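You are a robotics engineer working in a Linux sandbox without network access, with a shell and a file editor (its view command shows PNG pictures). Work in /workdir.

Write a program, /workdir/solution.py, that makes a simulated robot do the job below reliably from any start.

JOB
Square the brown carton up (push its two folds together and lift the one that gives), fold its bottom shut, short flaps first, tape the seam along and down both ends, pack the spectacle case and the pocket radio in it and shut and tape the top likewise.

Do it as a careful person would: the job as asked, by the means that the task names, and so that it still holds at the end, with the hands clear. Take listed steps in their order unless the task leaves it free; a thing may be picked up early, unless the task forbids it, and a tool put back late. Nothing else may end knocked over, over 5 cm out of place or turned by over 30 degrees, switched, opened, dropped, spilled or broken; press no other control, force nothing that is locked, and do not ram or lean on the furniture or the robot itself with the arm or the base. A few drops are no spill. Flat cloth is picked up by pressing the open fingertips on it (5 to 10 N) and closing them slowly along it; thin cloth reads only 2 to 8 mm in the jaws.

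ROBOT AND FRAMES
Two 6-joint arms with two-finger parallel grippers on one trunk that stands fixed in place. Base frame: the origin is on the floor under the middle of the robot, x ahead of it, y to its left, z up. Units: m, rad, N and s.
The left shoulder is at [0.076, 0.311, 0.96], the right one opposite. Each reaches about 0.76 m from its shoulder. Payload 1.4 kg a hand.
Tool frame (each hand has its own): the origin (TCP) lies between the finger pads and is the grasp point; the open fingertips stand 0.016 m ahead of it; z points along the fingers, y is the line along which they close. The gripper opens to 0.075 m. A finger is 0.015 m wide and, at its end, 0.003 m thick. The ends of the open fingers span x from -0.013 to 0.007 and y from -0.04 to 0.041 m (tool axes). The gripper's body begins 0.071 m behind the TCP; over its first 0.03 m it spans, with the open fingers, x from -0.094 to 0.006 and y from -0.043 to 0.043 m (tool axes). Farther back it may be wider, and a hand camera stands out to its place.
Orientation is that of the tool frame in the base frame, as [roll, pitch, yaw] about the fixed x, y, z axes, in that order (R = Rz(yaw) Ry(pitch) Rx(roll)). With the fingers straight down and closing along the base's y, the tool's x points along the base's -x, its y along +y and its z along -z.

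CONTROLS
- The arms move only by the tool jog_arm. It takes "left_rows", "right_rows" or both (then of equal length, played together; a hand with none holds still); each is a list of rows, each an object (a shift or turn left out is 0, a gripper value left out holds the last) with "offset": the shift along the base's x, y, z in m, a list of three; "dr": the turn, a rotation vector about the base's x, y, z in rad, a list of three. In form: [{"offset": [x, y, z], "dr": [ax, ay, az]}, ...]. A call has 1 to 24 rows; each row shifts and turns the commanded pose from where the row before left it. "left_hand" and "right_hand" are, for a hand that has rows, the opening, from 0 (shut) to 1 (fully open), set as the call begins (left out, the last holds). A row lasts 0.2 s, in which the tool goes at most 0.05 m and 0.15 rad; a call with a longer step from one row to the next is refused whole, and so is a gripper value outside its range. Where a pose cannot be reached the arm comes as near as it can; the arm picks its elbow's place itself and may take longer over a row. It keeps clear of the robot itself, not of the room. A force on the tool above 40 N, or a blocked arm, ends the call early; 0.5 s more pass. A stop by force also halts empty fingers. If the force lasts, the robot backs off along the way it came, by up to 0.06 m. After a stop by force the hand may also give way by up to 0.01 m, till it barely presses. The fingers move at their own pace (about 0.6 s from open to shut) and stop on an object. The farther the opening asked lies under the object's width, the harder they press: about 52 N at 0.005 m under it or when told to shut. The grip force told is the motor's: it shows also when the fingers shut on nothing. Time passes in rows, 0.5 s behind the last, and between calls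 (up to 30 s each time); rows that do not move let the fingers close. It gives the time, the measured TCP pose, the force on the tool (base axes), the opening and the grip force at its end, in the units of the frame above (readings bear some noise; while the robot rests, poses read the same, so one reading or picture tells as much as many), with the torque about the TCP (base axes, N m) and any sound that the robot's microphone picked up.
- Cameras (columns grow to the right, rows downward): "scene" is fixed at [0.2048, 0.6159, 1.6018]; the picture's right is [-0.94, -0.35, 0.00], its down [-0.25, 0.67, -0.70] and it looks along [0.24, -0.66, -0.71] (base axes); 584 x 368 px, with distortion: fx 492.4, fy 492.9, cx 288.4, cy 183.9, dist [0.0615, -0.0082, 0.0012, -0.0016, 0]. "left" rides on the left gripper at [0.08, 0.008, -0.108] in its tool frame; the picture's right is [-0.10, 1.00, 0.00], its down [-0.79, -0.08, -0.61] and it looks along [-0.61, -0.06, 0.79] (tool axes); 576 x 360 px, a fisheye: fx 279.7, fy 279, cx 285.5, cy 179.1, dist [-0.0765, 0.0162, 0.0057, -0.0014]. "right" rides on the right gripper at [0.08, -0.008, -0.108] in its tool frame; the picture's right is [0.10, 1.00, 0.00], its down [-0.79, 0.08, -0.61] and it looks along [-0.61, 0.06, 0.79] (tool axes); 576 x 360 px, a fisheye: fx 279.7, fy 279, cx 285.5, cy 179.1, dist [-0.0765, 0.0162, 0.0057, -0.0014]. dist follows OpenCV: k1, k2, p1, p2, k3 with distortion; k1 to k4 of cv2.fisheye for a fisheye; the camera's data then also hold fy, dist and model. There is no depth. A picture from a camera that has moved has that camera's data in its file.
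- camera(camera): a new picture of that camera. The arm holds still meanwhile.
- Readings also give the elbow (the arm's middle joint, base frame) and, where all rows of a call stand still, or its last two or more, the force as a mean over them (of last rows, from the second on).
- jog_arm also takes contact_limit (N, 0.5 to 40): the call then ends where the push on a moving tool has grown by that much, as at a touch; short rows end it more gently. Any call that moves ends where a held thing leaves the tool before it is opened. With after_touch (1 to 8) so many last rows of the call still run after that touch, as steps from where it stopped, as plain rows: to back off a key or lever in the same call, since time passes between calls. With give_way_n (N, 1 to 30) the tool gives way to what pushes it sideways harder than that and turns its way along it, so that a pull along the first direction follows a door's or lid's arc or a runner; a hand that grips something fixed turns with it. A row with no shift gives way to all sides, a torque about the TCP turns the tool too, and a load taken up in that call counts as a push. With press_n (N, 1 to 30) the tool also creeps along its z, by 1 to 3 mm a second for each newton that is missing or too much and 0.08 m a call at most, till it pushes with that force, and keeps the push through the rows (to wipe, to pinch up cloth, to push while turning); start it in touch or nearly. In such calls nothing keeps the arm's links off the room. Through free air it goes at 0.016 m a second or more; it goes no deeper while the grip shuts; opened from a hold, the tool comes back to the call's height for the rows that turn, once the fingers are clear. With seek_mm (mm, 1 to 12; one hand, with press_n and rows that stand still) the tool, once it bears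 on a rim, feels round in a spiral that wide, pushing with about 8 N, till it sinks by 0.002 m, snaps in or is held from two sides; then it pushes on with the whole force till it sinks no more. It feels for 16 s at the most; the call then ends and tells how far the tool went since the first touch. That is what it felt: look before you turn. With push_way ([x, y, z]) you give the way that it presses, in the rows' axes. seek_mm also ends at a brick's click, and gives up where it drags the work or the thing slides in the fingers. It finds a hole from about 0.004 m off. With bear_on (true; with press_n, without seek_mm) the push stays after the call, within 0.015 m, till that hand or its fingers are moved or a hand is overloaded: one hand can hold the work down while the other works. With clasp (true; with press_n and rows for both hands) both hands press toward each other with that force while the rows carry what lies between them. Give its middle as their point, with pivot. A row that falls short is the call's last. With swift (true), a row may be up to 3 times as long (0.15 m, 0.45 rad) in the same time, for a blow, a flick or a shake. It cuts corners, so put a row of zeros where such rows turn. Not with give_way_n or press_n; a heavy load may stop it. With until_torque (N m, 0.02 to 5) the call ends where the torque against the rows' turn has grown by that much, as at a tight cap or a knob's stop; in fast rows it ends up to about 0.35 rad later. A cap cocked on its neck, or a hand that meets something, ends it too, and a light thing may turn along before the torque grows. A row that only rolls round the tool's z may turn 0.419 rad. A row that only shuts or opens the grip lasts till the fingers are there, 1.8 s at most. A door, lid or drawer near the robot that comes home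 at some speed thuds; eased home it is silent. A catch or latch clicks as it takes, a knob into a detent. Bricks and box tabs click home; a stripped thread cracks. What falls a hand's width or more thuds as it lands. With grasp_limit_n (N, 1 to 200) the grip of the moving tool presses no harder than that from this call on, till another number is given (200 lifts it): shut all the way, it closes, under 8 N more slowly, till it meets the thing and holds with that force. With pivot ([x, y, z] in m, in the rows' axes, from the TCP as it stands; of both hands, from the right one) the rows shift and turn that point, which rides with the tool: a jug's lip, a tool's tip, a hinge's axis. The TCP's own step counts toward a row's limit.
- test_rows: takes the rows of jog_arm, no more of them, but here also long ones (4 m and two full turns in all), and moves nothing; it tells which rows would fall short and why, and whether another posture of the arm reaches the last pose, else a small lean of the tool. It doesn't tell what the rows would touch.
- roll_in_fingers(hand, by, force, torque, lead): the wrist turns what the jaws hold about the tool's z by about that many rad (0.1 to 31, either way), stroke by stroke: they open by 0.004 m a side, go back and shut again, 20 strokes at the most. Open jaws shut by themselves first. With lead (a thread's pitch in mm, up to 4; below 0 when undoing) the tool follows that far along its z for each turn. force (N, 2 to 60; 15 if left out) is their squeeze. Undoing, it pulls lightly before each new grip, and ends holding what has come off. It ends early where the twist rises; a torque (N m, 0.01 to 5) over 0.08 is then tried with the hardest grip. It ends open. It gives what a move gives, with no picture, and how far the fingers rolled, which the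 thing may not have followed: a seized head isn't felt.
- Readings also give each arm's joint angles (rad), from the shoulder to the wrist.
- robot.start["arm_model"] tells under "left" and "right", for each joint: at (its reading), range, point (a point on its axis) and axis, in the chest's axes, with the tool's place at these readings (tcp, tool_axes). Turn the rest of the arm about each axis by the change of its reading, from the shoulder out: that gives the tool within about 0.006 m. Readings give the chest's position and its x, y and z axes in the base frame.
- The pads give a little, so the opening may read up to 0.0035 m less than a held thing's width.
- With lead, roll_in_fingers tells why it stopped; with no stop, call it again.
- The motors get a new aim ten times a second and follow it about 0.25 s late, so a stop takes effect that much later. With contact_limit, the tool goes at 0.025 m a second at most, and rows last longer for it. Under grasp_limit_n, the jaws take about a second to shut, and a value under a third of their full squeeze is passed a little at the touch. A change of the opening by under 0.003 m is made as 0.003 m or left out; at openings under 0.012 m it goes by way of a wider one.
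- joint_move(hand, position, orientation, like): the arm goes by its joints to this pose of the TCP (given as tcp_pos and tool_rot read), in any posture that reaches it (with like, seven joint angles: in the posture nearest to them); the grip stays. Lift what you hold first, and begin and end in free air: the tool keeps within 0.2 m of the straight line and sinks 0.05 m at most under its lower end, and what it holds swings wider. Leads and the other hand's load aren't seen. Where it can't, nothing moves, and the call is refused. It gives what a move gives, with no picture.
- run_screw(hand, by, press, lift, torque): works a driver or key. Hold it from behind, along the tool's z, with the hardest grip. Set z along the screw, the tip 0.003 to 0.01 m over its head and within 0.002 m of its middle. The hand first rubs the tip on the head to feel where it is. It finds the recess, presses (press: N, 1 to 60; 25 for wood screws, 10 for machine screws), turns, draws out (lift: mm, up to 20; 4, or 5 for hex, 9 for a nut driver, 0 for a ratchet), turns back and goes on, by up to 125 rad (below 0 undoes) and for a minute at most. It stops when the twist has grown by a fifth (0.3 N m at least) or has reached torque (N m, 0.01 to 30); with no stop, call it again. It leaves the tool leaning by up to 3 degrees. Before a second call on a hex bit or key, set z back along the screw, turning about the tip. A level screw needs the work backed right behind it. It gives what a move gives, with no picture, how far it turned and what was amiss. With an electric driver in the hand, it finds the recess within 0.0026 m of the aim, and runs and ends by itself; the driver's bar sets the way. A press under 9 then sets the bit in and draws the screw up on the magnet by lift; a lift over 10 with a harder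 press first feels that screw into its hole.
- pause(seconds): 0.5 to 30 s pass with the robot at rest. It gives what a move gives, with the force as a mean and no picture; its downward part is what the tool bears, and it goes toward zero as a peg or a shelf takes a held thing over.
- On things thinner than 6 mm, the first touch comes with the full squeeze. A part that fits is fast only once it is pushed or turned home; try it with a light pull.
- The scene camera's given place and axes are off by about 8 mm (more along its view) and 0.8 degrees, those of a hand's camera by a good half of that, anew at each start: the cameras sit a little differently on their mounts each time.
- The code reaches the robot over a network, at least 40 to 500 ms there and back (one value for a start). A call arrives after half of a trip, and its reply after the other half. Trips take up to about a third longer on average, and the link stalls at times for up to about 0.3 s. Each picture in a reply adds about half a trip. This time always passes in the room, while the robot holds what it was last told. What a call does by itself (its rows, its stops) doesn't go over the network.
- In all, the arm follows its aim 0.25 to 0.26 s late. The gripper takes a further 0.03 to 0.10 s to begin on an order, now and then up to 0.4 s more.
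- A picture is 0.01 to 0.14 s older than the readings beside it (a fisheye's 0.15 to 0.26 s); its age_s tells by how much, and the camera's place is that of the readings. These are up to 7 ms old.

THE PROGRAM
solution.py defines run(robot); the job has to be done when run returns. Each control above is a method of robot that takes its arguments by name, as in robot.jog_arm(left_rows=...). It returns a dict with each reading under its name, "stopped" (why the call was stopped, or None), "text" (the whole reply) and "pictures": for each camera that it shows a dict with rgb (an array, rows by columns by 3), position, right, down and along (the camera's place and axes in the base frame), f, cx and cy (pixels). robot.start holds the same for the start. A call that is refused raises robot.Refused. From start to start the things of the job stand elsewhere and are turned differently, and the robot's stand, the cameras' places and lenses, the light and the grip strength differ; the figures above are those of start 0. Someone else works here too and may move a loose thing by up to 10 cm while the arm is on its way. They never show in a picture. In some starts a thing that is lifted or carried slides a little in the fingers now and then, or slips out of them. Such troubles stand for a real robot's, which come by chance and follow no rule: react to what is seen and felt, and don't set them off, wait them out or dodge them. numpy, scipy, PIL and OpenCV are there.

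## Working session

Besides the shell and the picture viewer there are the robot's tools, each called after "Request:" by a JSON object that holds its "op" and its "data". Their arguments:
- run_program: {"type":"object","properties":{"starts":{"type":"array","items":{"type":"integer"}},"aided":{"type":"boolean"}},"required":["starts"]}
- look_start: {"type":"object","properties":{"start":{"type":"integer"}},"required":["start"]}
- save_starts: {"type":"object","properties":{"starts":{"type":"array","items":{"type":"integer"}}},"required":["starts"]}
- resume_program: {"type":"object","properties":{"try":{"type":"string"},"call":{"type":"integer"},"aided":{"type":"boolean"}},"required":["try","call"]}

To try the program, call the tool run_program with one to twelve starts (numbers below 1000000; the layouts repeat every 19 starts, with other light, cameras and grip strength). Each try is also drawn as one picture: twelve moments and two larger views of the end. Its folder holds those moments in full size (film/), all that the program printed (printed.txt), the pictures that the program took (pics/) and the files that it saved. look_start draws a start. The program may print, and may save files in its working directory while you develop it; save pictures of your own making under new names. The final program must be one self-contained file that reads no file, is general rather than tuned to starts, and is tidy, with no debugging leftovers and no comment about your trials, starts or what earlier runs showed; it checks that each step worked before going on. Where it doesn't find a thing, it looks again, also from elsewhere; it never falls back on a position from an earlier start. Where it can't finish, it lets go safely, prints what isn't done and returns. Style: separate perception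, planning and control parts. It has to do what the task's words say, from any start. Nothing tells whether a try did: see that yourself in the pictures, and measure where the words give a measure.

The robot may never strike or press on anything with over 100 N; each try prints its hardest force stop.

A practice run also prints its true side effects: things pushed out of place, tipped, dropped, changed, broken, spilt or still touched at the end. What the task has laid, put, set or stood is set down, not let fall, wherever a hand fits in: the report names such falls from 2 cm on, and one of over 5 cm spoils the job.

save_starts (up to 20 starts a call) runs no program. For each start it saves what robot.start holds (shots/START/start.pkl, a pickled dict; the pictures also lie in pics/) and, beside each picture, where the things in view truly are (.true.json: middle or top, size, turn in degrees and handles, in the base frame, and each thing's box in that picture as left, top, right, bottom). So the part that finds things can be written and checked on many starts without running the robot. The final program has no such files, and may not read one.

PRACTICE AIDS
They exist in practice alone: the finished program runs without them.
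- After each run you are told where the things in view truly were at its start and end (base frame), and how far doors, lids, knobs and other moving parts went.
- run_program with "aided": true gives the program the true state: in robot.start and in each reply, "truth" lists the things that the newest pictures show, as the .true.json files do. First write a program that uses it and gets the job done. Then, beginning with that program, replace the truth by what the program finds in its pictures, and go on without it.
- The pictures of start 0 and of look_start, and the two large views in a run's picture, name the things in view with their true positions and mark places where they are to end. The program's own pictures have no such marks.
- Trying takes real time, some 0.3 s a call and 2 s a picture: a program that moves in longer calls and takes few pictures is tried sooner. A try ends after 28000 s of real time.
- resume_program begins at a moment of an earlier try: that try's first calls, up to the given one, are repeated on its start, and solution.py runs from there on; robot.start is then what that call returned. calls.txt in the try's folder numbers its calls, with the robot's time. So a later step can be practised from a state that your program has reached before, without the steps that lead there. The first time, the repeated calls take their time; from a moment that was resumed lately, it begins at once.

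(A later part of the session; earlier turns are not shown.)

```bash
cd /workdir; cat dev/src/6_control.py dev/src/2_robot.py
```

```text
# ======================================================================================================================
# Control
# ======================================================================================================================
class Arms:
    """Drives the soft arms. Their commands lead the aims by what the wanted force, the load and friction take."""
    MOST_BIAS, MOST_LEAD = np.array([0.04, 0.04, 0.04, 0.1, 0.1, 0.1]), 0.115

    def __init__(self, robot, calibration):
        self.robot, self.calibration, self.reading = robot, calibration, robot.start
        self.command = {hand: read_pose(self.reading, hand) for hand in HANDS}
        self.aim = {hand: Aim(*self.pose(hand), at=ZERO) for hand in HANDS}
        self.bias = {hand: np.zeros(6) for hand in HANDS}
        self.load = {hand: None for hand in HANDS}
        self.sounds = ''

    def pose(self, hand):
        offsets, shift = self.calibration.offsets(hand)
        tcp, axes = ARMS[hand].pose(read_joints(self.reading, hand) + offsets)
        return tcp + shift, axes

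    def point(self, hand, at=TIP):
        tcp, axes = self.pose(hand)
        return tcp + axes @ at

    def joints(self, hand):
        return ARMS[hand].solve(*self.pose(hand))[0]

    def gap(self, hand):
        return self.reading[hand + '_finger_gap']

    def grips(self, hand, kind):
        """Whether the fingers are as far apart as such a thing is wide, or a little more if it sits askew."""
        return -0.006 < self.gap(hand) - kind.width < 0.2 * kind.width + 0.002

    def shape(self, hand, gap=0.0):
        """Spheres round the hand and what it carries, in the tool frame."""
        return self.load[hand].shape() if self.load[hand] else hand_spheres(max(gap, self.gap(hand)))

    def spheres(self, hand):
        return ARMS[hand].spheres(self.joints(hand), self.shape(hand))

    def held(self, hand):
        return self.load[hand].held(*self.pose(hand))

    def call(self, control, **arguments):
        try:
            reply = getattr(self.robot, control)(**arguments)
        except self.robot.Refused as refusal:
            raise Trouble(f'the robot refused a call: {refusal}') from None
        if 'left_tcp_pos' in reply:
            self.reading = reply
        self.sounds += str(reply.get('heard', ''))
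        return reply

    def wait(self, seconds):
        self.call('pause', seconds=seconds)

    def relax(self, hand):
        """Makes the pose that the hand is in its command."""
        self.command[hand] = read_pose(self.reading, hand)
        self.call('joint_move', hand=hand, position=list(self.reading[hand + '_tcp_pos']),
                  orientation=list(self.reading[hand + '_tool_rot']), like=list(self.reading[hand + '_joint angles']))

    def follow(self, paths, step, **options):
        """Takes the commands of the hands through their lists of poses, in rows of at most `step`."""
        rows = {hand: [] for hand in paths}
        last = {hand: self.command[hand] for hand in paths}
        for poses in zip(*paths.values()):
            moves = [(tcp - last[hand][0], turn_between(last[hand][1], axes)) for hand, (tcp, axes) in zip(paths, poses)]
            count = int(max(max(norm(shift) / step, norm(turn) / 0.145) for shift, turn in moves)) + 1
            for hand, (shift, turn) in zip(paths, moves):
                rows[hand] += [{'offset': (shift / count).tolist(), 'dr': (turn / count).tolist()}] * count
            last = dict(zip(paths, poses))
        for first in range(0, max(map(len, rows.values())), 24):
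            reply = self.call('jog_arm', **{hand + '_rows': rows[hand][first:first + 24] for hand in rows}, **options)
            if reply['stopped']:
                self.command = {hand: read_pose(self.reading, hand) for hand in HANDS}
                raise Trouble(reply['stopped'])
            if any('out of reach' in key for key in reply):
                for hand in paths:
                    self.relax(hand)
                raise Trouble('a pose was out of reach')
        self.command.update(last)

    def lead(self, hand, aim):
        """The command that brings the tool to an aim."""
        arm, load = ARMS[hand], self.load[hand]
        offsets, shift = self.calibration.offsets(hand)
        q = arm.solve(*aim.moved(-shift).pose())[0]
        ahead = self.bias[hand] - offsets + arm.lead(q, aim.at, aim.bearable(hand, self.MOST_LEAD).force)
        if load:
            ahead = ahead + arm.lead(q, load.in_tool(load.kind.MASS_CENTRE), load.kind.WEIGHT * UP)
        return arm.pose(np.clip(q + ahead, arm.LOW + 0.01, arm.HIGH - 0.01))

    def send(self, aims, step=0.02, **options):
        """Moves each hand through its list of aims. Gives how far each is off its last aim."""
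        self.aim.update({hand: path[-1] for hand, path in aims.items()})
        self.follow({hand: [self.lead(hand, aim) for aim in path] for hand, path in aims.items()}, step, **options)
        return {hand: self.point(hand, path[-1].at) - path[-1].point for hand, path in aims.items()}

    def learn(self, hand, excused=ZERO):
        """Takes most of the hand's error into its commands, but for the part that is due to what it touches."""
        wanted = ARMS[hand].solve(*self.aim[hand].moved(excused).pose())[0]
        self.bias[hand] = np.clip(self.bias[hand] + 0.7 * (wanted - self.joints(hand)), -self.MOST_BIAS, self.MOST_BIAS)

    def sweep(self, aims_at, values, step=0.02):
        """Moves the hands through the aims that a function gives them for each of the values."""
        stations = [aims_at(value) for value in values]
        return self.send({hand: [aims[hand] for aims in stations] for hand in stations[0]}, step)

    def track(self, aims_at, values, step=0.02, feel=ZERO):
        """Sweeps and learns; in the direction `feel` the hands' places are left to what they touch."""
        errors = self.sweep(aims_at, values, step)
        for hand, error in errors.items():
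            self.learn(hand, feel * (error @ feel))
        return errors

    def reach(self, aims, step=0.02, within=0.003):
        """Goes straight to one aim for each hand, in free air, and trims."""
        for _ in range(3):
            errors = self.track(lambda _: aims, range(2), step)
            if max(norm(error) for error in errors.values()) < within:
                break

    def grip(self, hand, gap, rows=5, **options):
        self.follow({hand: [self.command[hand]] * rows}, 0.01, **{hand + '_hand': gap / OPEN}, **options)

    def travel(self, hand, aim, boxes, gap=None):
        """Goes to an aim round the boxes and the other arm, slowly where they are near. The fingers go to `gap`."""
        arm, here, shape, other = ARMS[hand], self.joints(hand), self.shape(hand, gap or 0.0), self.spheres(OTHER[hand])
        goal, margin = arm.solve(*aim.pose())
        way = route(arm, here, goal, shape, boxes, other)
        if margin < 0 or way is None:
            raise Trouble(f'the {hand} hand finds no way to {aim.point.round(2)}')
        joints = np.vstack([np.linspace(first, last, 150) for first, last in zip([here, *way], way)])
        tcp, axes = arm.pose(joints)
        moves = np.maximum(norm(np.diff(tcp, axis=0)), 0.3 * norm(turn_between(axes[:-1], axes[1:])))
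        free = room(arm.spheres(joints[1:], shape), boxes, other).min(-1)
        rows = np.cumsum(moves / np.clip(0.55 * free, 0.014, 0.037))
        path = [Aim(tcp[k], axes[k], at=ZERO) for k in np.searchsorted(rows, np.arange(1, rows[-1]))]
        self.bias[hand] = np.zeros(6)
        self.send({hand: path + [aim]}, 0.048, **({} if gap is None else {hand + '_hand': gap / OPEN}))


class Roller:
    """Runs the tape gun's roller over a carton by feel. `felt` is how far the carton has proved to be off its place."""

    def __init__(self, arms, seam):
        self.arms, self.seam, self.felt, self.error = arms, seam, ZERO, ZERO

    def roll(self, *stations, feel=ZERO, step=0.01, heed=0.008):
        """Rolls through the stations, feeling for the carton in the direction `feel`. Gives the sounds on the way."""
        def aims_at(station):
            aim = self.seam.rolling(*station)
            return {'right': aim.moved(self.felt, aim.force)}

        self.arms.sounds = ''
        self.error = self.arms.track(aims_at, stations * (2 if len(stations) == 1 else 1), step, feel)['right']
        self.felt = np.clip(self.felt + feel * np.clip(self.error @ feel, -heed, heed), -0.025, 0.025)
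        note('roll', stations[-1], self.error @ self.seam.carton.axes, self.felt @ self.seam.carton.axes, np.degrees(turn_between(self.seam.rolling(*stations[-1]).axes, self.arms.pose('right')[1]) @ self.seam.carton.axes).round(), (self.arms.reading['right_force'] @ self.seam.carton.axes).round(), self.arms.sounds)
        return self.arms.sounds

    def roll_each(self, stations, **options):
        return ''.join(self.roll(station, **options) for station in stations)


class Eyes:
    """Takes the pictures and keeps the world up to date with them."""

    def __init__(self, arms, world):
        self.arms, self.world, self.calibration, self.tints = arms, world, arms.calibration, {}

    def view(self, name, picture, reading):
        joints = {hand: read_joints(reading, hand) for hand in HANDS}
        robot = np.vstack([ARMS[hand].spheres(joints[hand], hand_spheres(reading[hand + '_finger_gap'])) for hand in HANDS])
        view = View(name, picture, joints.get(name), robot, self.tints.get(name))
        self.tints[name] = view.tint
        return self.calibration.correct(view)

    def shoot(self, names=HANDS + ('scene',)):
        self.arms.wait(0.5)
        return [self.view(name, self.arms.call('camera', camera=name)['pictures'][name], self.arms.reading)
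                for name in names]

    def first_views(self):
        """New views and those from the start; the open fingers in them tell where the hands' cameras sit."""
        start = self.arms.robot.start
        views = self.shoot()
        views += [self.view(name, picture, start) for name, picture in start['pictures'].items()]
        for hand in HANDS:
            self.calibration.mount[hand] = mount_shift(hand, [view for view in views if view.name == hand])
        return [self.calibration.correct(view) for view in views]

    def survey(self, views):
        """Looks for all things anywhere on the table. Tells whether those of the job were found."""
        things = [search(views, Carton(0.48, -0.2, -90, corner=2), (0.2, 0.35, 90))[0],
                  search(views, Gun(0.48, -0.45, 0), (0.2, 0.45, 180))[0]]
        for view in views:
            if view.name in HANDS:
                align(view, things)
        sightings = self.calibration.fit(views, things, [], (14, 10, 7, 5, 3, 3))
        self.calibration.learn(sightings[0])
        things = [sighting.thing for sighting in sightings]
        views = [self.calibration.correct(view) for view in views]
        radio = search(views, Radio(0.48, 0.15, 0), (0.2, 0.3, 90))[0]
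        things += [radio, search(views, Case(radio.x, radio.y, radio.yaw), (0.2, 0.2, 90))[0]]
        sightings = self.calibration.fit(views, things, [])
        self.calibration.learn(sightings[0])
        carton, gun, radio, case = (sighting.thing for sighting in sightings)
        tray = search(views, Tray(*(radio.place + case.place)[:2] / 2, case.yaw), (0.06, 0.06, 30))[0]
        leaflet = search(views, Leaflet(0.7, -0.15, -90), (0.18, 0.3, 40))[0]
        carton = carton.at(carton.place, wrap(carton.yaw + 90, 180) - 90)
        for thing in (carton, gun.at(gun.place, wrap(gun.yaw)), radio, case, tray, leaflet):
            self.world.put(thing)
        self.world.front = table_edge(views, np.array([0.05, -0.5, 0]), heading(0), 0.6 * heading(90))[0]
        corner = np.array([self.world.front + 0.02, tray.y + 0.62, 0])
        self.world.left = table_edge(views, corner, heading(-90), 0.15 * heading(0))[1]
        note('survey', [s.agreement for s in sightings], self.world.things, self.world.front, self.world.left)
        return all(sighting.agreement > 0.45 for sighting in sightings)

    def sighting(self, views, guess, screens, spread=None):
        """Fits a thing to the views, after a search within a spread if one is given."""
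        views = [self.calibration.correct(view) for view in views]
        guess = search(views, guess, spread)[0] if spread else guess
        return self.calibration.fit(views, [guess], screens, (20, 14, 9, 6, 4, 3))[0]

    def locate(self, name, views):
        """Fits a thing where it should be, else near there, in each state that it may be in. Tells if it was found."""
        guesses, screens = (self.world.things[name], *self.world.otherwise[name]), self.world.surroundings(name)
        screens += self.world.carton.parts() if name != Carton.name else []
        screens += [box for hand in HANDS if self.arms.load[hand] for box in self.arms.held(hand).parts()]
        found = []
        for guesses, spread in ((guesses, None), (dict.fromkeys([*guesses, *guesses[0].fallen()]), guesses[0].roaming)):
            found += [self.sighting(views, guess, screens, spread) for guess in guesses]
            best = max(found, key=lambda sighting: sighting.worth)
            note('locate', name, found[-len(guesses):])
            if best.worth > 0.78:
                break
        if best.worth < 0.55:
            return False
        self.calibration.learn(best)
        self.world.put(best.thing)
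        return True

    def locate_load(self, hand, views):
        """Finds how a thing sits in the fingers. Tells whether it was seen."""
        reaches = (30, 20, 14, 9, 6, 4, 3)
        held, agreement, _, _ = self.calibration.fit(views, [self.arms.held(hand)], self.world.obstacles(), reaches)[0]
        tcp, axes = self.arms.pose(hand)
        note('load', agreement, (tcp - held.centre) @ held.axes - self.arms.load[hand].point, np.degrees(turn_between(held.axes.T @ axes, self.arms.load[hand].axes)))
        if agreement > 0.5:
            self.arms.load[hand] = Grasp(held.kind, (tcp - held.centre) @ held.axes, held.axes.T @ axes)
        return agreement > 0.5


# ======================================================================================================================
# The robot's model
# ======================================================================================================================
HANDS = ('left', 'right')
OTHER = {'left': 'right', 'right': 'left'}
SIDES = {'left': -1, 'right': 1}
OPEN = 0.075
TIP = np.array([-0.003, 0.0, 0.016])
TRUNK = span((-0.3, -0.39, 0), (0.163, 0.39, 0.893))


class Arm:
    """Joints: a yaw, three pitches, the wrist's yaw and its roll. At zero the upper arm stands, the rest is level."""
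    LOW = np.array([-2.58, -1.536, -1.25, -1.536, -1.5, -2.06])
    HIGH = np.array([2.58, 2.06, 1.483, 1.536, 1.5, 2.06])
    STIFFNESS = np.array([80.0, 80.0, 80.0, 10.0, 10.0, 10.0])
    SHOULDER, UPPER, FORE, WRIST = 0.02, 0.264, np.array([0.245, 0.0, 0.06]), 0.074
    FLANGE = np.array([[0.0, 0.0, 1.0], [0.0, 1.0, 0.0], [-1.0, 0.0, 0.0]])
    TCP = np.array([0.044, 0.0, 0.1663])
    LINK_RADII = np.array([0.036, 0.04, 0.04, 0.045, 0.05])

    def __init__(self, base):
        self.base = np.array(base)

    def chain(self, q):
        """The TCP, the tool's axes, and a point and the direction of each joint's axis."""
        plane = about(2, q[..., 0])
        upper, fore, link = (plane @ about(1, q[..., 1:k].sum(-1)) for k in (2, 3, 4))
        shoulder = self.base + self.SHOULDER * plane[..., 0]
        elbow = shoulder + self.UPPER * upper[..., 2]
        wrist = elbow + fore @ self.FORE
        flange = wrist + self.WRIST * link[..., 0]
        axes = link @ about(2, q[..., 4]) @ about(0, q[..., 5]) @ self.FLANGE
        points = np.stack([0 * shoulder + self.base, shoulder, elbow, wrist, flange, flange], -2)
        ways = np.stack([plane[..., 2], plane[..., 1], plane[..., 1], plane[..., 1], link[..., 2], axes[..., 2]], -2)
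        return flange + axes @ self.TCP, axes, points, ways

    def pose(self, q):
        return self.chain(q)[:2]

    def solve(self, tcp, axes):
        """The joint angles for a pose, and by how much they stay within their ranges."""
        flange = tcp - axes @ self.TCP - self.base
        yaw = np.arctan2(flange[..., 1], flange[..., 0])
        m = about(2, -yaw) @ axes @ self.FLANGE.T
        pitch = np.arctan2(-m[..., 2, 0], m[..., 0, 0])
        out = norm(flange[..., :2]) - self.SHOULDER - self.WRIST * np.cos(pitch)
        up = flange[..., 2] + self.WRIST * np.sin(pitch)
        a, b, c = self.UPPER, norm(self.FORE), np.hypot(out, up)
        bend = np.arccos(np.clip((c * c - a * a - b * b) / (2 * a * b), -1, 1))
        shoulder = np.arctan2(out, up) - np.arctan2(b * np.sin(bend), a + b * np.cos(bend))
        elbow = bend - np.pi / 2 + np.arctan2(self.FORE[2], self.FORE[0])
        q = np.stack([yaw, shoulder, elbow, wrap(pitch - shoulder - elbow, 2 * np.pi),
                      np.arcsin(np.clip(m[..., 1, 0], -1, 1)), np.arctan2(-m[..., 1, 2], m[..., 1, 1])], -1)
        return q, np.minimum(np.minimum(q - self.LOW, self.HIGH - q).min(-1), 10 * (a + b - c))

    def lead(self, q, at, force):
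        """How far the joints' aims must lie ahead of q for the tool's point `at` to push with a force."""
        tcp, axes, points, ways = self.chain(q)
        return np.cross(ways, (tcp + axes @ at)[..., None, :] - points) @ force / self.STIFFNESS

    def spheres(self, q, hand):
        """Spheres round the hand (given in its own frame) and the links, in the base frame."""
        tcp, axes, points, ways = self.chain(q)
        elbow, wrist = points[..., 2, :], points[..., 3, :]
        motor = points[..., 4, :] + 0.055 * ways[..., 4, :]
        links = np.stack([motor] + [wrist + (elbow - wrist) * t for t in np.linspace(0, 1, 4)], -2)
        centres = np.concatenate([tcp[..., None, :] + hand[:, :3] @ np.swapaxes(axes, -1, -2), links], -2)
        radii = np.broadcast_to(np.r_[hand[:, 3], self.LINK_RADII][:, None], centres.shape[:-1] + (1,))
        return np.concatenate([centres, radii], -1)


ARMS = {'left': Arm((0.06, 0.3, 0.96)), 'right': Arm((0.06, -0.3, 0.96))}


def read_pose(reading, hand):
    return np.array(reading[hand + '_tcp_pos']), Rotation.from_euler('xyz', reading[hand + '_tool_rot']).as_matrix()


def read_joints(reading, hand):
    return ARMS[hand].solve(*read_pose(reading, hand))[0]


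def hand_spheres(gap):
    """Spheres that fill the wedge-shaped fingers, the gripper's body and the camera on its stalk."""
    fingers = ((0.0, (-0.022, 0.003), 0.002, 0.003), (-0.02, (-0.043, -0.02, 0.002), 0.005, 0.005),
               (-0.04, (-0.065, -0.035, 0.0), 0.009, 0.008), (-0.058, (-0.083, -0.045, -0.007), 0.015, 0.014))
    spheres = [(x, side * (gap / 2 + y), z, r) for z, xs, y, r in fingers for x in xs for side in (-1, 1)]
    spheres += [(x, y, -0.085, 0.016) for x in (-0.08, -0.045, -0.008) for y in (-0.033, 0, 0.033)]
    spheres += [(-0.044, 0, z, 0.034) for z in (-0.12, -0.15, -0.18)]
    return np.array(spheres + [(0.09, 0, -0.118, 0.018), (0.06, 0, -0.12, 0.008), (0.03, 0, -0.12, 0.008)])


def tip_toward(axes, way):
    """The point of the shut fingertips that first meets a surface lying in that direction."""
    return TIP + np.array([0.005, 0.002, 0]) * np.clip(way @ axes / 0.25, -1, 1)


def camera_mount(hand):
    """The hand camera's place and its axes (right, down, along) in the tool frame."""
    side = SIDES[hand]
    return np.array([0.08, -0.008 * side, -0.108]), frame([-0.61, 0.06 * side, 0.79], [0.1 * side, 1, 0])
```

```bash
cd /workdir; cat dev/src/3_things.py; for r in 087_start34 087_start36 087_start37 082_start24; do echo == $r; grep -n "clasp" runs/$r/detail.txt | tail -42 | cut -c1-150 | head -0; done; ls runs/087_start34 | head -50
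```

```text
# ======================================================================================================================
# The things' models
# ======================================================================================================================
CARD = 0.0033
HALF_LENGTH, HALF_WIDTH, HALF_HEIGHT, FLAP = 0.11, 0.075, 0.0456, 0.0764
END, SIDE, RIM = HALF_LENGTH + CARD, HALF_WIDTH + CARD, HALF_HEIGHT + CARD
LEFT, RIGHT, NEAR, FAR = range(4)
OUTWARD = np.array([(-1.0, 0, 0), (1.0, 0, 0), (0, -1.0, 0), (0, 1.0, 0)])
HINGE_HEIGHT = np.array([0.0416, 0.0416, HALF_HEIGHT, HALF_HEIGHT])


@dataclass(frozen=True)
class Thing:
    """Something on the table. It is made of boxes (`parts`) with rounded edges and shows in one `colour`.

    `leeway` is how far each of its parameters may be off, `roaming` how far round its place it is sought. `probes` are
    points in its own level frame, each set with the colour that it shows; `HUB` is the middle of the most striking.
    """
    x: float
    y: float
    yaw: float

    HUB, rounding = ZERO, 0.0
    leeway, roaming = (0.05, 0.05, 20.0), (0.12, 0.12, 35)

    @property
    def place(self):
        return np.array([self.x, self.y, 0.0])

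    @property
    def along(self):
        return heading(self.yaw)

    @property
    def across(self):
        return heading(self.yaw + 90)

    @property
    def axes(self):
        return yawed(self.yaw)

    def at(self, place, yaw):
        return replace(self, x=place[0], y=place[1], yaw=yaw)

    def toward(self, other, share):
        return self.at(self.place + share * (other.place - self.place), self.yaw + share * (other.yaw - self.yaw))

    def apart(self, other):
        """How far the other lies from this one, a degree of turn counting as two millimetres."""
        return np.hypot(norm(other.place - self.place), 0.002 * (other.yaw - self.yaw))

    def varied(self, by):
        return replace(self, x=self.x + by[0], y=self.y + by[1], yaw=self.yaw + by[2])

    def hull(self):
        return self.parts()

    def fallen(self):
        """The other states that the thing may be in after it has slipped out of the fingers here."""
        return ()


def lattice(xs, ys, z):
    return np.array([(x, y, z) for x in xs for y in ys])


def ring(half_x, half_y, z):
    return np.vstack([lattice(np.linspace(-half_x, half_x, 7), (-half_y, half_y), z),
                      lattice((-half_x, half_x), np.linspace(-half_y, half_y, 6)[1:-1], z)])


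@dataclass(frozen=True)
class Carton(Thing):
    """The carton, standing or lying on a long wall with one mouth toward the robot.

    Its x axis runs along it to the right, its z axis out of the upper (or near) mouth. `corner` is the angle between
    its walls, `flaps` are the angles by which the flaps of that mouth are folded in, `shut` tells of the other mouth.
    """
    lying: bool = True
    corner: float = 90.0
    flaps: tuple = (0.0, 0.0, 0.0, 0.0)
    shut: bool = False

    name, colour = 'carton', 'brown'

    @property
    def leeway(self):
        corner = 0.1 if self.shut else 12.0 if self.lying and self.corner > 6 else 2.0
        return (0.05, 0.05, 20.0, corner) + (1.0 if self.lying else 10.0,) * 4

    def varied(self, by):
        return replace(super().varied(by), corner=self.corner + by[3], flaps=tuple(np.add(self.flaps, by[4:])))

    def probes(self):
        corners = lattice((-0.85, 0, 0.85), (-0.88, 0, 0.88), 0)
        return [(np.vstack([b.centre + corners * b.half @ b.axes.T for b in self.at(ZERO, 0).parts()]), 'brown')]

    @property
    def axes(self):
        return yawed(self.yaw) @ about(0, np.pi / 2 * self.lying)

    @property
    def depth(self):
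        """From the middle to the lower (or far) end."""
        return RIM if self.shut else HALF_HEIGHT + FLAP

    @property
    def centre(self):
        standing = CARD + HALF_WIDTH * sin(self.corner) if self.lying else self.depth
        return self.place + (TABLE + standing) * UP

    @property
    def top(self):
        return self.centre + RIM * UP

    def folded(self, angles):
        """The carton with some of its flaps, given by wall, at other angles."""
        return replace(self, flaps=tuple(angles.get(wall, angle) for wall, angle in enumerate(self.flaps)))

    def holds(self, thing):
        return not self.lying and (np.abs((thing.place - self.place) @ self.axes[:, :2]) < (HALF_LENGTH, HALF_WIDTH)).all()

    def hinge(self, wall):
        """The middle of a wall's inner face and that face's outward normal, in the carton's own frame."""
        slant = np.array([cos(self.corner), sin(self.corner), 0.0])
        if wall in (NEAR, FAR):
            return OUTWARD[wall][1] * HALF_WIDTH * slant, OUTWARD[wall]
        return OUTWARD[wall] * HALF_LENGTH, OUTWARD[wall][0] * np.cross(slant, UP)

    def flap(self, wall, angle, mouth=1):
        """A flap's hinge, its direction from there and its outer face's normal, in the carton's own frame."""
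        middle, out = self.hinge(wall)
        way = mouth * UP * cos(angle) - out * sin(angle)
        return middle + mouth * HINGE_HEIGHT[wall] * UP, way, out * cos(angle) + mouth * UP * sin(angle)

    def on_flap(self, wall, angle, reach, side=0.0):
        """A point on a flap's outer face, `reach` from the hinge and `side` along it, and the face's normal."""
        hinge, way, normal = self.flap(wall, angle)
        point = hinge + reach * way + CARD * normal + side * np.array([wall >= NEAR, wall < NEAR, 0])
        return self.centre + self.axes @ point, self.axes @ normal

    def own_parts(self):
        """For each wall: the wall, its upper flap and its lower one."""
        boxes = []
        for wall in range(4):
            middle, out = self.hinge(wall)
            half = HALF_WIDTH if wall < NEAR else HALF_LENGTH
            boxes.append(Box(middle + out * CARD / 2, frame(out, UP), np.array([HINGE_HEIGHT[wall], half, CARD / 2])))
            for mouth, angle in ((1, self.flaps[wall]), (-1, 90 * self.shut)):
                hinge, way, normal = self.flap(wall, angle, mouth)
                boxes.append(Box(hinge + way * FLAP / 2 + normal * CARD / 2, frame(normal, way),
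                                 np.array([FLAP / 2, half - 0.002, CARD / 2])))
        return boxes

    def parts(self):
        return placed(self.own_parts(), self.centre, self.axes)

    def hull(self):
        rise = HALF_HEIGHT + CARD + FLAP * max(cos(min(self.flaps)), 0)
        half = np.array([END + HALF_WIDTH * abs(cos(self.corner)), HALF_WIDTH * sin(self.corner) + CARD,
                         (rise + self.depth) / 2])
        return placed([Box((rise - self.depth) / 2 * UP, np.eye(3), half)], self.centre, self.axes)


@dataclass(frozen=True)
class Item(Thing):
    """A block-shaped thing that stands on a surface at height `base`; its x axis is its long one."""
    base: float = TABLE + 0.004
    lean: float = 0.0

    WEIGHT, SQUEEZE, MASS_CENTRE, roaming = 1.2, 25, ZERO, (0.2, 0.2, 90)

    @property
    def centre(self):
        return self.place + (self.base + self.half[2]) * UP

    @property
    def axes(self):
        return yawed(self.yaw) @ about(0, np.radians(self.lean))

    @classmethod
    def own_spheres(cls):
        length, width, height = cls.half
        radius = min(width, height)
        corners = np.vstack([lattice(np.linspace(-1, 1, 4), (-1, 1), z) for z in (-1, 1)]) * np.subtract(cls.half, radius)
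        return np.unique(np.column_stack([corners, np.full(len(corners), radius)]), axis=0)

    @classmethod
    def own_parts(cls):
        return [Box(ZERO, np.eye(3), np.array(cls.half))]

    def parts(self):
        return placed(self.own_parts(), self.centre, self.axes)

    def probes(self):
        top = lattice(np.linspace(-0.88, 0.88, 9), (-0.6, 0, 0.6), 2) * self.half
        return [(top + (self.base - 0.4 * self.rounding) * UP, self.colour)]

    def fallen(self):
        return [kind(self.x, self.y, self.yaw) for kind in Item.__subclasses__() if kind.name == self.name]


class Case(Item):
    name, colour, half, rounding, width = 'spectacle case', 'red', (0.075, 0.026, 0.018), 0.0115, 0.052


class Radio(Item):
    name, colour, half, rounding, width = 'pocket radio', 'blue', (0.05, 0.015, 0.0285), 0.004, 0.03


class FlatRadio(Item):
    name, colour, half, rounding, width = 'pocket radio', 'blue', (0.05, 0.0285, 0.015), 0.004, 0.057


class Tray(Thing):
    """The shallow tray in which the items lie. Its x axis is its long one; `width` is that of its rim."""
    name, colour, width = 'tray', 'black', 0.004

    @property
    def centre(self):
        return self.place + (TABLE + 0.007) * UP

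    def parts(self):
        return [Box(self.centre, self.axes, np.array([0.11, 0.08, 0.007]))]

    def probes(self):
        return [(ring(0.103, 0.073, TABLE + 0.01), 'dark'), (ring(0.123, 0.093, TABLE + 0.005), 'table')]

    def carries(self, item, there):
        """Where an item in the tray is when the tray has been moved to another place."""
        turn = there.yaw - self.yaw
        return item.at(there.place + yawed(turn) @ (item.place - self.place), item.yaw + turn)


class Leaflet(Thing):
    """The folded sheet that stands behind the work like a tent; its origin is the middle of its front foot."""
    name = 'leaflet'

    def parts(self):
        face = Box(np.array([0, 0.052, TABLE + 0.131]), about(0, np.radians(-20)), np.array([0.21, 0.004, 0.141]))
        return placed([face, span((-0.21, 0.09, TABLE), (0.21, 0.193, TABLE + 0.265))], self.place, yawed(self.yaw))

    def probes(self):
        def on_face(xs, rises):
            return np.array([(x, 0.364 * rise, TABLE + rise) for x in xs for rise in rises])

        margin = [on_face(np.linspace(-0.2, 0.2, 11), [0.008]), on_face((-0.202, 0.202), np.linspace(0.03, 0.24, 6))]
        drawings = on_face(np.add.outer((-0.145, -0.045, 0.055, 0.155), (-0.01, 0.01)).ravel(), (0.055, 0.07, 0.16, 0.175))
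        beside = [lattice(np.linspace(-0.2, 0.2, 11), [-0.015], TABLE), lattice((-0.23, 0.23), (0, 0.04, 0.08), TABLE)]
        return [(np.vstack(margin), 'paper'), (drawings, 'brown'), (np.vstack(beside), 'worktop')]


class Gun(Thing):
    """The tape gun on its side. Its origin is where it is gripped, its x axis runs along the handle to the roller."""
    name, colour, rounding, width = 'tape gun', 'bright', 0.001, 0.022

    HEIGHT, WEIGHT, SQUEEZE = 0.021, 5.0, 200
    ROLL, ROLL_RADIUS = np.array([0.111, 0.027, 0.009]), 0.053
    ROLLER, ROLLER_RADIUS = np.array([0.216, -0.032, 0.008]), 0.012
    MASS_CENTRE, HUB, roaming = np.array([0.085, 0.018, 0.008]), ROLL, (0.15, 0.15, 180)
    HANDLE = span((-0.079, -0.011, -0.007), (0.043, 0.011, 0.023))
    RUN = Box(np.array([0.184, 0.003, 0.008]), yawed(-62), np.array([0.054, 0.0012, 0.024]))

    @property
    def centre(self):
        return self.place + (TABLE + self.HEIGHT) * UP

    @classmethod
    def own_parts(cls):
        """The handle, the tape's run to the roller, and the roll as a twelve-sided prism."""
        half = np.array([cls.ROLL_RADIUS * 0.983, cls.ROLL_RADIUS * 0.263 + 0.002, 0.026])
        return [cls.HANDLE, cls.RUN] + [Box(cls.ROLL, yawed(a), half) for a in range(0, 180, 30)]

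    @classmethod
    def own_spheres(cls):
        spheres = [(x, 0, z, 0.014) for x in (-0.068, -0.035, 0, 0.035) for z in (-0.004, 0.02)]
        spheres += [(*(cls.ROLL + 0.028 * heading(a)), 0.031) for a in range(0, 360, 60)]
        nose = ((0.216, -0.032), (0.193, -0.012), (0.17, -0.002))
        return np.array(spheres + [(x, y, z, 0.013) for x, y in nose for z in (-0.009, 0.025)])

    def parts(self):
        return placed(self.own_parts(), self.centre, self.axes)

    def probes(self):
        top = self.ROLL + (TABLE + self.HEIGHT + 0.026) * UP
        circle = np.array([heading(a) for a in range(0, 360, 30)])
        handle = lattice(np.linspace(-0.072, 0.036, 8), (-0.005, 0.005), TABLE + self.HEIGHT + 0.018)
        return [(np.vstack([handle, top + 0.022 * circle]), 'red'), (top + 0.044 * circle, 'brown')]

    def hull(self):
        body = [self.HANDLE, Box(self.ROLL, np.eye(3), np.array([0.05, 0.05, 0.029])),
                span((0.14, -0.044, -0.021), (0.228, 0.01, 0.035))]
        return placed(body, self.centre, self.axes)


class Held:
    """A kind of thing between fingers that close along its y axis. It can slide there, and pivot about that axis."""
    leeway = (0.015, 0.004, 0.008, 1.5, 10.0, 1.5)

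    def __init__(self, kind, centre, axes):
        self.kind, self.centre, self.axes = kind, centre, axes
        self.colour, self.rounding = kind.colour, kind.rounding

    def varied(self, by):
        return Held(self.kind, self.centre + self.axes @ by[:3], self.axes @ turned(np.radians(by[3:])))

    def parts(self):
        return placed(self.kind.own_parts(), self.centre, self.axes)


class World:
    """What is known of the table: the things on it by name, its front and left edges, and the places to be kept free.

    After a move that may have failed, a thing has other states in which it may be, until it is seen again.
    """

    def __init__(self):
        self.things, self.otherwise, self.front, self.left, self.reserved = {}, {}, None, None, []

    @property
    def carton(self):
        return self.things[Carton.name]

    @property
    def items(self):
        return [thing for thing in self.things.values() if isinstance(thing, Item)]

    def put(self, thing, *otherwise):
        self.things[thing.name], self.otherwise[thing.name] = thing, otherwise

    def without(self, *names):
        world = copy(self)
        world.things = {name: thing for name, thing in self.things.items() if name not in names}
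        return world

    def obstacles(self, *without):
        return [box for thing in self.without(*without).things.values() for box in thing.hull()]

    def surroundings(self, *without):
        """All obstacles but the carton."""
        return self.obstacles(Carton.name, *without)


== 087_start34
== 087_start36
== 087_start37
== 082_start24
calls.txt
detail.txt
film
film.png
looks.pkl
pics
printed.txt
solution.py
state_0.pkl
state_108.pkl
state_132.pkl
state_18.pkl
state_249.pkl
state_275.pkl
state_358.pkl
state_405.pkl
state_430.pkl
state_463.pkl
state_47.pkl
state_498.pkl
```

```bash
cd /workdir; for r in 087_start34 087_start36 087_start37; do echo == $r; awk '/folding the top shut/{f=1} f' runs/$r/detail.txt | grep -n -E "clasp|TROUBLE|locate|STEP" | cut -c1-200 | head -40; done
```

```text
== 087_start34
1:STEP folding the top shut
7:clasp 0 0.113 [2 2 4] [0 2 2]
8:clasp 0 0.113 [2 -1 4] [3 0 2]
9:clasp 0.25 0.113 [-5 -12 4] [7 -2 2]
10:clasp 0.5 0.113 [-1 -5 5] [5 -2 1]
11:clasp 0.75 0.112 [-1 7 -9] [-8 5 0]
12:clasp 1 0.112 [-2 2 -5] [-4 2 1]
13:clasp 1 0.112 [-1 2 -4] [-4 2 0]
65:clasp 0 0.113 [0 -1 0] [1 -1 3]
66:clasp 0 0.113 [0 -1 0] [1 0 1]
67:clasp 0.167 0.114 [6 0 -2] [0 -2 -2]
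68:clasp 0.333 0.114 [3 2 -2] [-1 1 0]
69:clasp 0.5 0.109 [3 1 2] [-7 6 2]
70:clasp 0.667 0.0873 [12 -10 17] [-20 20 3]
71:#601 TROUBLE ['fold_top', 'fold_long_flaps', 'move_carton', 'shift', 'clasp']
78:clasp 0 0.112 [0 -2 0] [1 0 3]
79:clasp 0 0.112 [0 -1 0] [2 -1 1]
80:clasp 0.143 0.112 [1 0 -2] [0 0 -2]
81:clasp 0.286 0.112 [2 1 -1] [0 0 1]
82:clasp 0.429 0.108 [-1 -1 3] [-5 6 2]
83:clasp 0.571 0.083 [15 -17 26] [-20 20 2]
84:#627 TROUBLE ['fold_top', 'fold_long_flaps', 'move_carton', 'shift', 'clasp']
91:clasp 0 0.112 [1 -1 2] [0 1 3]
92:clasp 0 0.112 [1 -1 0] [1 0 0]
93:clasp 0.125 0.113 [1 -1 -1] [0 -2 -2]
94:clasp 0.25 0.112 [0 0 -2] [-1 0 2]
95:clasp 0.375 0.112 [-3 1 -3] [-3 1 1]
96:clasp 0.5 0.106 [4 0 2] [-5 9 1]
97:clasp 0.625 0.084 [16 -12 20] [-19 17 4]
98:#654 TROUBLE ['fold_top', 'fold_long_flaps', 'move_carton', 'shift', 'clasp']
== 087_start36
1:STEP folding the top shut
7:clasp 0 0.114 [3 1 6] [3 -2 3]
8:clasp 0 0.114 [3 -1 4] [2 -1 2]
9:clasp 0.333 0.115 [-10 -8 2] [10 2 2]
10:clasp 0.667 0.115 [-11 -2 -6] [3 2 2]
11:clasp 1 0.116 [1 4 -6] [-5 2 0]
12:clasp 1 0.116 [2 3 -5] [-6 2 -1]
65:clasp 0 0.117 [1 3 -2] [0 -4 1]
66:clasp 0 0.117 [-2 0 -4] [-1 -1 0]
67:clasp 0.167 0.116 [4 0 2] [2 0 -2]
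68:clasp 0.333 0.117 [2 1 -1] [0 0 1]
69:clasp 0.5 0.112 [3 0 4] [-5 6 2]
70:clasp 0.667 0.0977 [9 -5 12] [-14 14 1]
71:#614 TROUBLE ['fold_top', 'fold_long_flaps', 'move_carton', 'shift', 'clasp']
78:clasp 0 0.116 [-2 4 -3] [1 -2 4]
79:clasp 0 0.117 [-1 1 -3] [-2 0 1]
80:clasp 0.167 0.116 [-1 -2 2] [1 0 -3]
81:clasp 0.333 0.116 [3 2 2] [-3 -1 0]
82:clasp 0.5 0.112 [3 0 3] [-6 4 1]
83:clasp 0.667 0.11 [8 5 -2] [-4 -1 2]
84:clasp 0.833 0.109 [2 4 -4] [-4 -1 6]
85:clasp 1 0.108 [4 6 -4] [-6 0 10]
86:clasp 1 0.108 [2 6 -5] [-3 0 10]
91:clasp 0 0.116 [1 2 2] [2 -2 2]
92:clasp 0 0.116 [1 0 2] [-1 -1 0]
93:clasp 0.333 0.115 [5 -2 2] [2 -3 1]
94:clasp 0.667 0.114 [4 -1 2] [2 0 1]
95:clasp 1 0.113 [2 1 1] [-1 1 1]
96:clasp 1 0.113 [-1 -1 1] [1 1 1]
112:STEP taping the top
152:STEP putting the tape gun back
159:STEP putting the tray back
169:STEP taking the hands clear
== 087_start37
1:STEP folding the top shut
7:clasp 0 0.113 [3 1 4] [1 0 1]
8:clasp 0 0.114 [2 1 3] [1 0 1]
9:clasp 0.333 0.113 [-11 -11 3] [7 0 1]
10:clasp 0.667 0.114 [-4 -1 -2] [4 0 1]
11:clasp 1 0.114 [2 2 -2] [-3 0 1]
12:clasp 1 0.114 [2 1 -1] [-3 1 1]
65:clasp 0 0.114 [0 1 0] [0 0 1]
66:clasp 0 0.114 [0 0 0] [0 0 1]
67:clasp 0.167 0.114 [4 -1 0] [0 -2 -1]
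68:clasp 0.333 0.114 [3 1 -1] [0 0 0]
69:clasp 0.5 0.113 [0 1 -1] [-4 3 1]
70:clasp 0.667 0.108 [1 -1 2] [-5 7 2]
71:clasp 0.833 0.0903 [18 -6 18] [-15 10 4]
72:#559 TROUBLE ['fold_top', 'fold_long_flaps', 'move_carton', 'shift', 'clasp']
79:clasp 0 0.114 [1 2 0] [-2 0 0]
80:clasp 0 0.114 [1 2 -3] [-2 1 0]
81:clasp 0.2 0.114 [1 -4 0] [2 -3 0]
82:clasp 0.4 0.114 [0 0 -1] [2 1 2]
83:clasp 0.6 0.114 [2 1 1] [1 -1 0]
84:clasp 0.8 0.114 [-3 0 0] [-1 1 1]
85:clasp 1 0.115 [-1 1 0] [-1 1 2]
86:clasp 1 0.115 [-1 1 0] [-1 1 -1]
91:clasp 0 0.114 [0 0 5] [2 1 3]
92:clasp 0 0.114 [1 -1 5] [0 -1 2]
93:clasp 0.5 0.114 [0 -6 3] [3 -4 0]
94:clasp 1 0.114 [-2 -9 3] [3 -2 0]
95:clasp 1 0.113 [1 -4 2] [2 -2 0]
111:STEP taping the top
153:STEP putting the tape gun back
163:STEP putting the tray back
165:STEP taking the hands clear
```

```bash
cd /workdir; cat dev/hook.py dev/note.py dev/go.sh; ls runs/087_start34/pics | tail -40; cat runs/087_start34/calls.txt | sed -n 570,620p | cut -c1-150
```

```text
# ---- dev hook: truth log, saved state
import pickle, base64, zlib, traceback, sys, time, dataclasses, os
CALL = [0]; NO = [0]; TRUTH = {}; SHOTS = []; LOG = []; STOP = None; RESUME = None; JOB = [None]
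def freeze(v):
    if isinstance(v, type): return ('@t', v.__name__)
    if isinstance(v, Packing): return ('@p', v.kind.__name__, PACKINGS[v.kind].index(v))
    if dataclasses.is_dataclass(v): return ('@d', type(v).__name__, {f.name: freeze(getattr(v, f.name)) for f in dataclasses.fields(v)})
    if isinstance(v, (World, Calibration)): return ('@o', type(v).__name__, freeze(vars(v)))
    if isinstance(v, (Stroke, Box)): return ('@s', tuple(v), type(v).__name__)
    if isinstance(v, dict): return {k: freeze(x) for k, x in v.items()}
    if isinstance(v, (list, tuple)): return type(v)(freeze(x) for x in v)
    return v.copy() if isinstance(v, np.ndarray) else v
def thaw(v):
    if isinstance(v, tuple) and v and isinstance(v[0], str):
        if v[0] == '@t': return globals()[v[1]]
        if v[0] == '@p': return PACKINGS[globals()[v[1]]][v[2]]
        if v[0] == '@s': return globals()[v[2]](*v[1])
        if v[0] == '@d':
            K = globals()[v[1]]; return K(**{k: thaw(x) for k, x in v[2].items() if k in {f.name for f in dataclasses.fields(K)}})
        if v[0] == '@o':
            o = globals()[v[1]](); vars(o).update(thaw(v[2])); return o
    if isinstance(v, dict): return {k: thaw(x) for k, x in v.items()}
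    if isinstance(v, (list, tuple)): return type(v)(thaw(x) for x in v)
    return v
def true_carton(T):
    W = {n.split()[2]: t for n, t in T.items() if n.endswith('wall')}; C = {k: np.array(t['centre']) for k, t in W.items()}
    f = T.get('brown carton'); o = {}
    if f: C['front'] = np.array(f['centre']); o['yaw'] = f['yaw']; o['tilt'] = f['tilt']
    for k in ('left', 'right', 'back'):
        if k in W: o['corner'] = W[k]['now'] if k != 'back' else 180 - W[k]['now']; break
    for a, b in (('front', 'back'), ('left', 'right')):
        if a in C and b in C: o['c'] = (C[a] + C[b]) / 2
    if 'c' not in o and f and f['tilt'] < 3 and 'corner' in o: o['c'] = C['front'] + 0.075 * cos(o['corner']) * heading(f['yaw'])
    if 'left' in C and 'right' in C: o['yaw'] = bearing(C['right'] - C['left']); o['roll'] = np.degrees(np.arcsin(unit(C['right'] - C['left'])[2]))
    o['flaps'] = ' '.join(m[0] + ':' + '/'.join('%.0f' % T[n]['now'] if n in T else '-' for n in ('brown carton %s %s flap' % (w, m) for w in ('left', 'right', 'front', 'back'))) for m in ('bottom', 'top'))
    return o
def true_other(T, name):
    n = {'tape gun': 'red tape gun', 'tray': 'lost property tray'}.get(name, name)
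    if n not in T: return None
    t = T[n]; c = np.array(t['centre'])
    if name == 'tape gun': c = c + yawed(t['yaw']) @ [-0.075, -0.018, 0]
    return dict(c=c, yaw=t['yaw'] + 90 * (name in ('spectacle case', 'tray')), tilt=t['tilt'])
def versus(thing, T):
    o = true_carton(T) if thing.name == 'carton' else true_other(T, thing.name)
    if not o or not T: return ''
    s = 'ERR'
    if 'c' in o: s += ' %.0f %.0f' % tuple(1000 * (thing.place - o['c'])[:2]) + ' z%.3f' % o['c'][2]
    if 'yaw' in o: s += ' y%.1f' % wrap(thing.yaw - o['yaw'], 180)
    if 'tilt' in o: s += ' t%d' % o['tilt']
    if 'corner' in o: s += ' c=%.0f' % o['corner']
    return s + ' ' + o.get('flaps', '')
_call, _view, _locate, _shoot, _survey = Arms.call, Eyes.view, Eyes.locate, Eyes.shoot, Eyes.survey
def call_(self, control, **a):
    CALL[0] += 1; r = _call(self, control, **a)
    if control == 'camera': TRUTH.update({t['name']: t for t in r.get('truth', [])})
    if r.get('stopped') or any('out of reach' in k for k in r): both('  #%d STOP' % CALL[0], str(r.get('stopped'))[:150], [k[:5] + str(r[k])[:90] for k in r if 'out of reach' in k])
    if r.get('heard') and str(r['heard']).replace('rip', '').replace('snap', '').strip(', '): both('  #%d heard' % CALL[0], str(r['heard'])[:60])
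    return r
def view_(self, name, picture, reading):
    v = _view(self, name, picture, reading)
    v.raw = dict(name=name, call=CALL[0] if reading is not self.arms.robot.start else 0, lens={k: x for k, x in picture.items() if k != 'rgb'}, tint=v.tint,
                 reading={k: x for k, x in reading.items() if k not in ('pictures', 'text', 'truth', 'arm_model')}, shapes={h: hand_spheres(reading[h + '_finger_gap']) for h in HANDS})
    return v
def shoot_(self, *a, **k):
    TRUTH.clear(); return _shoot(self, *a, **k)
def dump():
    pickle.dump(LOG, open('looks.pkl', 'wb'))
def locate_(self, name, views, *a, **k):
    LOG.append(dict(name=name, call=CALL[0], views=[v.raw for v in views], world=freeze(self.world), cal=freeze(self.calibration), truth=dict(TRUTH), args=freeze((a, k)),
                    by=[sys._getframe(i).f_code.co_name for i in (1, 2, 3)])); dump()
    SEEN.clear(); ok = _locate(self, name, views, *a, **k)
    NO[0] += not ok
    (both if not ok and NO[0] < 7 or 'look' not in QUIET else lambda *a: print(*a, file=DETAIL, flush=True))('  #%d look' % CALL[0], 'ok' if ok else 'NO', *SEEN, _fmt(self.world.things[name]), versus(self.world.things[name], TRUTH))
    return ok
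_load = Eyes.locate_load
def load_(self, hand, views):
    LOG.append(dict(name='load', call=CALL[0], views=[v.raw for v in views], world=freeze(self.world), cal=freeze(self.calibration), truth=dict(TRUTH), hand=hand, load=freeze(self.arms.load[hand]), by=[sys._getframe(i).f_code.co_name for i in (1, 2, 3)])); dump()
    return _load(self, hand, views)
Eyes.locate_load = load_
def survey_(self, views):
    ok = _survey(self, views); print('  #%d survey' % CALL[0], ok, *[n[:4] + ' ' + versus(t, TRUTH).split(' b:')[0] for n, t in self.world.things.items() if n != 'leaflet']); return ok
Arms.call, Eyes.view, Eyes.locate, Eyes.shoot, Eyes.survey = call_, view_, locate_, shoot_, survey_
def both(*a): print(*a); print(*a, file=DETAIL, flush=True)
TROUBLES = []; MOST = 3
SEEN = []; _note = note
def note(tag, *a):
    if tag == 'locate': SEEN.append(','.join('%.2f/%.1f' % (s.agreement, 1000 * s.doubt) for s in a[1]))
    elif tag == 'TROUBLE':
        both('#%d TROUBLE' % CALL[0], [f.name for f in traceback.extract_tb(a[0].__traceback__)[1:] if f.name not in ('<lambda>', 'follow', 'send', 'sweep', 'track')]); TROUBLES.append(1)
        if len(TROUBLES) >= MOST: raise KeyboardInterrupt
    elif tag in QUIET: print(tag, *map(_fmt, a), file=DETAIL, flush=True)
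    else: _note(tag, *a)
    if tag == 'STEP':
        j = JOB[0]; print('#%d t=%.0f' % (CALL[0], j.arms.reading['time']), a[0], file=DETAIL)
        pickle.dump(dict(call=CALL[0], step=a[0], job=freeze({k: v for k, v in vars(j).items() if k not in ('arms', 'eyes')}), tints=j.eyes.tints,
                         arms=freeze({k: v for k, v in vars(j.arms).items() if k not in ('robot', 'reading')})), open('state_%d.pkl' % CALL[0], 'wb'))
        print('#%d %s' % (CALL[0], a[0][:12]), end=' ')
        if STOP and a[0].startswith(STOP): raise KeyboardInterrupt
QUIET |= {'drag', 'rim', 'place', 'slide', 'upend', 'clasp', 'crease', 'fold', 'roll', 'attitude', 'survey', 'STEP', 'steadying', 'packing for', 'look', 'gap', 'pressing', 'strokes', 'upending', 'creasing', 'peek', 'squaring place', 'folding place', 'taping place', 'tipping place', 'parking place', 'packing place'}
DETAIL = open('detail.txt', 'w') if 'OFFLINE' not in globals() else open(os.devnull, 'w')
_init, _steps, _run = Job.__init__, Job.steps, run
def init_(self, robot):
    _init(self, robot); JOB[0] = self
    if RESUME:
        S = pickle.loads(zlib.decompress(base64.b64decode(RESUME))); CALL[0] = S['call']
        vars(self).update(thaw(S['job'])); vars(self.arms).update(thaw(S['arms'])); self.eyes = Eyes(self.arms, self.world); self.eyes.tints = S['tints']; self.first = S['step']
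        for n in self.world.things: self.world.otherwise.setdefault(n, ())
def steps_(self):
    L = _steps(self); first = vars(self).pop('first', None)
    return L[[s[0] for s in L].index(first):] if first else L
Job.__init__, Job.steps = init_, steps_
def run(robot):
    t = time.process_time()
    try: _run(robot)
    except KeyboardInterrupt: pass
    except Exception as e: print('#%d FAIL' % CALL[0], repr(e), [f.name + ':%d' % f.lineno for f in traceback.extract_tb(e.__traceback__)[2:]])
    print('end #%d t=%.0f cpu=%.0f' % (CALL[0], JOB[0].arms.reading['time'], time.process_time() - t))


QUIET = set()
def _fmt(v):
    if isinstance(v, Carton): return 'C(%.3f %.3f %.1f %s c%.1f %s)' % (v.x, v.y, v.yaw, 'ly' if v.lying else 'up', v.corner, np.round(v.flaps).astype(int).tolist())
    if isinstance(v, Thing): return '%s(%.3f %.3f %.1f)' % (v.name[:4], v.x, v.y, v.yaw)
    if isinstance(v, dict): return ' '.join(_fmt(x) for x in v.values())
    if isinstance(v, np.ndarray) and v.shape == (3,) and abs(v).max() < 0.12: return str(np.round(1000 * v).astype(int).tolist()).replace(', ', ' ')
    if isinstance(v, (np.ndarray, list, tuple)): return '(' + ' '.join(_fmt(x) for x in v) + ')'
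    if isinstance(v, (float, np.floating)): return '%.3g' % v
    return str(v)
def note(tag, *a):
    if tag not in QUIET: print(tag, *map(_fmt, a), flush=True)
#!/bin/bash
# go.sh [-s 'stop step'] [-r runs/NNN_startS/state_C.pkl] [extra hook files]: dev build
cd /workdir; : > /tmp/opt.py
while getopts "s:r:" o; do case $o in
 s) echo "STOP = '$OPTARG'" >> /tmp/opt.py;;
 r) python -c "import base64,zlib;print('RESUME =',repr(base64.b64encode(zlib.compress(open('$OPTARG','rb').read()))))" >> /tmp/opt.py;;
esac; done; shift $((OPTIND-1))
cat dev/src/*.py dev/note.py dev/hook.py /tmp/opt.py "$@" > solution.py; python -m py_compile solution.py
628_right.json
628_right.png
629_scene.json
629_scene.png
643_left.json
643_left.png
644_right.json
644_right.png
645_scene.json
645_scene.png
647_left.json
647_left.png
648_right.json
648_right.png
649_scene.json
649_scene.png
653_left.json
653_left.png
654_right.json
654_right.png
655_scene.json
655_scene.png
669_left.json
669_left.png
670_right.json
670_right.png
671_scene.json
671_scene.png
673_left.json
673_left.png
674_right.json
674_right.png
675_scene.json
675_scene.png
679_left.json
679_left.png
680_right.json
680_right.png
681_scene.json
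681_scene.png
570 978.9 s jog_arm
571 982.0 s jog_arm
572 983.3 s jog_arm
573 984.6 s jog_arm
574 985.8 s jog_arm
575 987.2 s jog_arm
576 988.5 s jog_arm
577 989.9 s jog_arm
578 991.2 s jog_arm
579 995.9 s pause
580 997.8 s jog_arm
581 999.7 s jog_arm
582 1001.4 s jog_arm
583 1002.6 s pause
584 1002.8 s camera
585 1003.1 s camera
586 1003.4 s camera
587 1012.0 s jog_arm
588 1013.1 s jog_arm
589 1016.8 s jog_arm
590 1018.0 s pause
591 1018.2 s camera
592 1018.5 s camera
593 1018.8 s camera
594 1020.4 s jog_arm
595 1021.5 s jog_arm
596 1023.0 s jog_arm
597 1024.4 s jog_arm
598 1025.7 s jog_arm
599 1027.1 s jog_arm
600 1028.4 s jog_arm
601 1029.7 s jog_arm
602 1031.5 s pause
603 1032.6 s jog_arm
604 1034.3 s jog_arm
605 1036.1 s jog_arm
606 1037.3 s pause
607 1037.5 s camera
608 1037.7 s camera
609 1038.0 s camera
610 1040.1 s pause
611 1040.3 s camera
612 1040.6 s camera
613 1040.9 s camera
614 1045.1 s jog_arm
615 1048.6 s jog_arm
616 1049.8 s pause
617 1050.0 s camera
618 1050.3 s camera
619 1050.6 s camera
620 1052.2 s jog_arm
```

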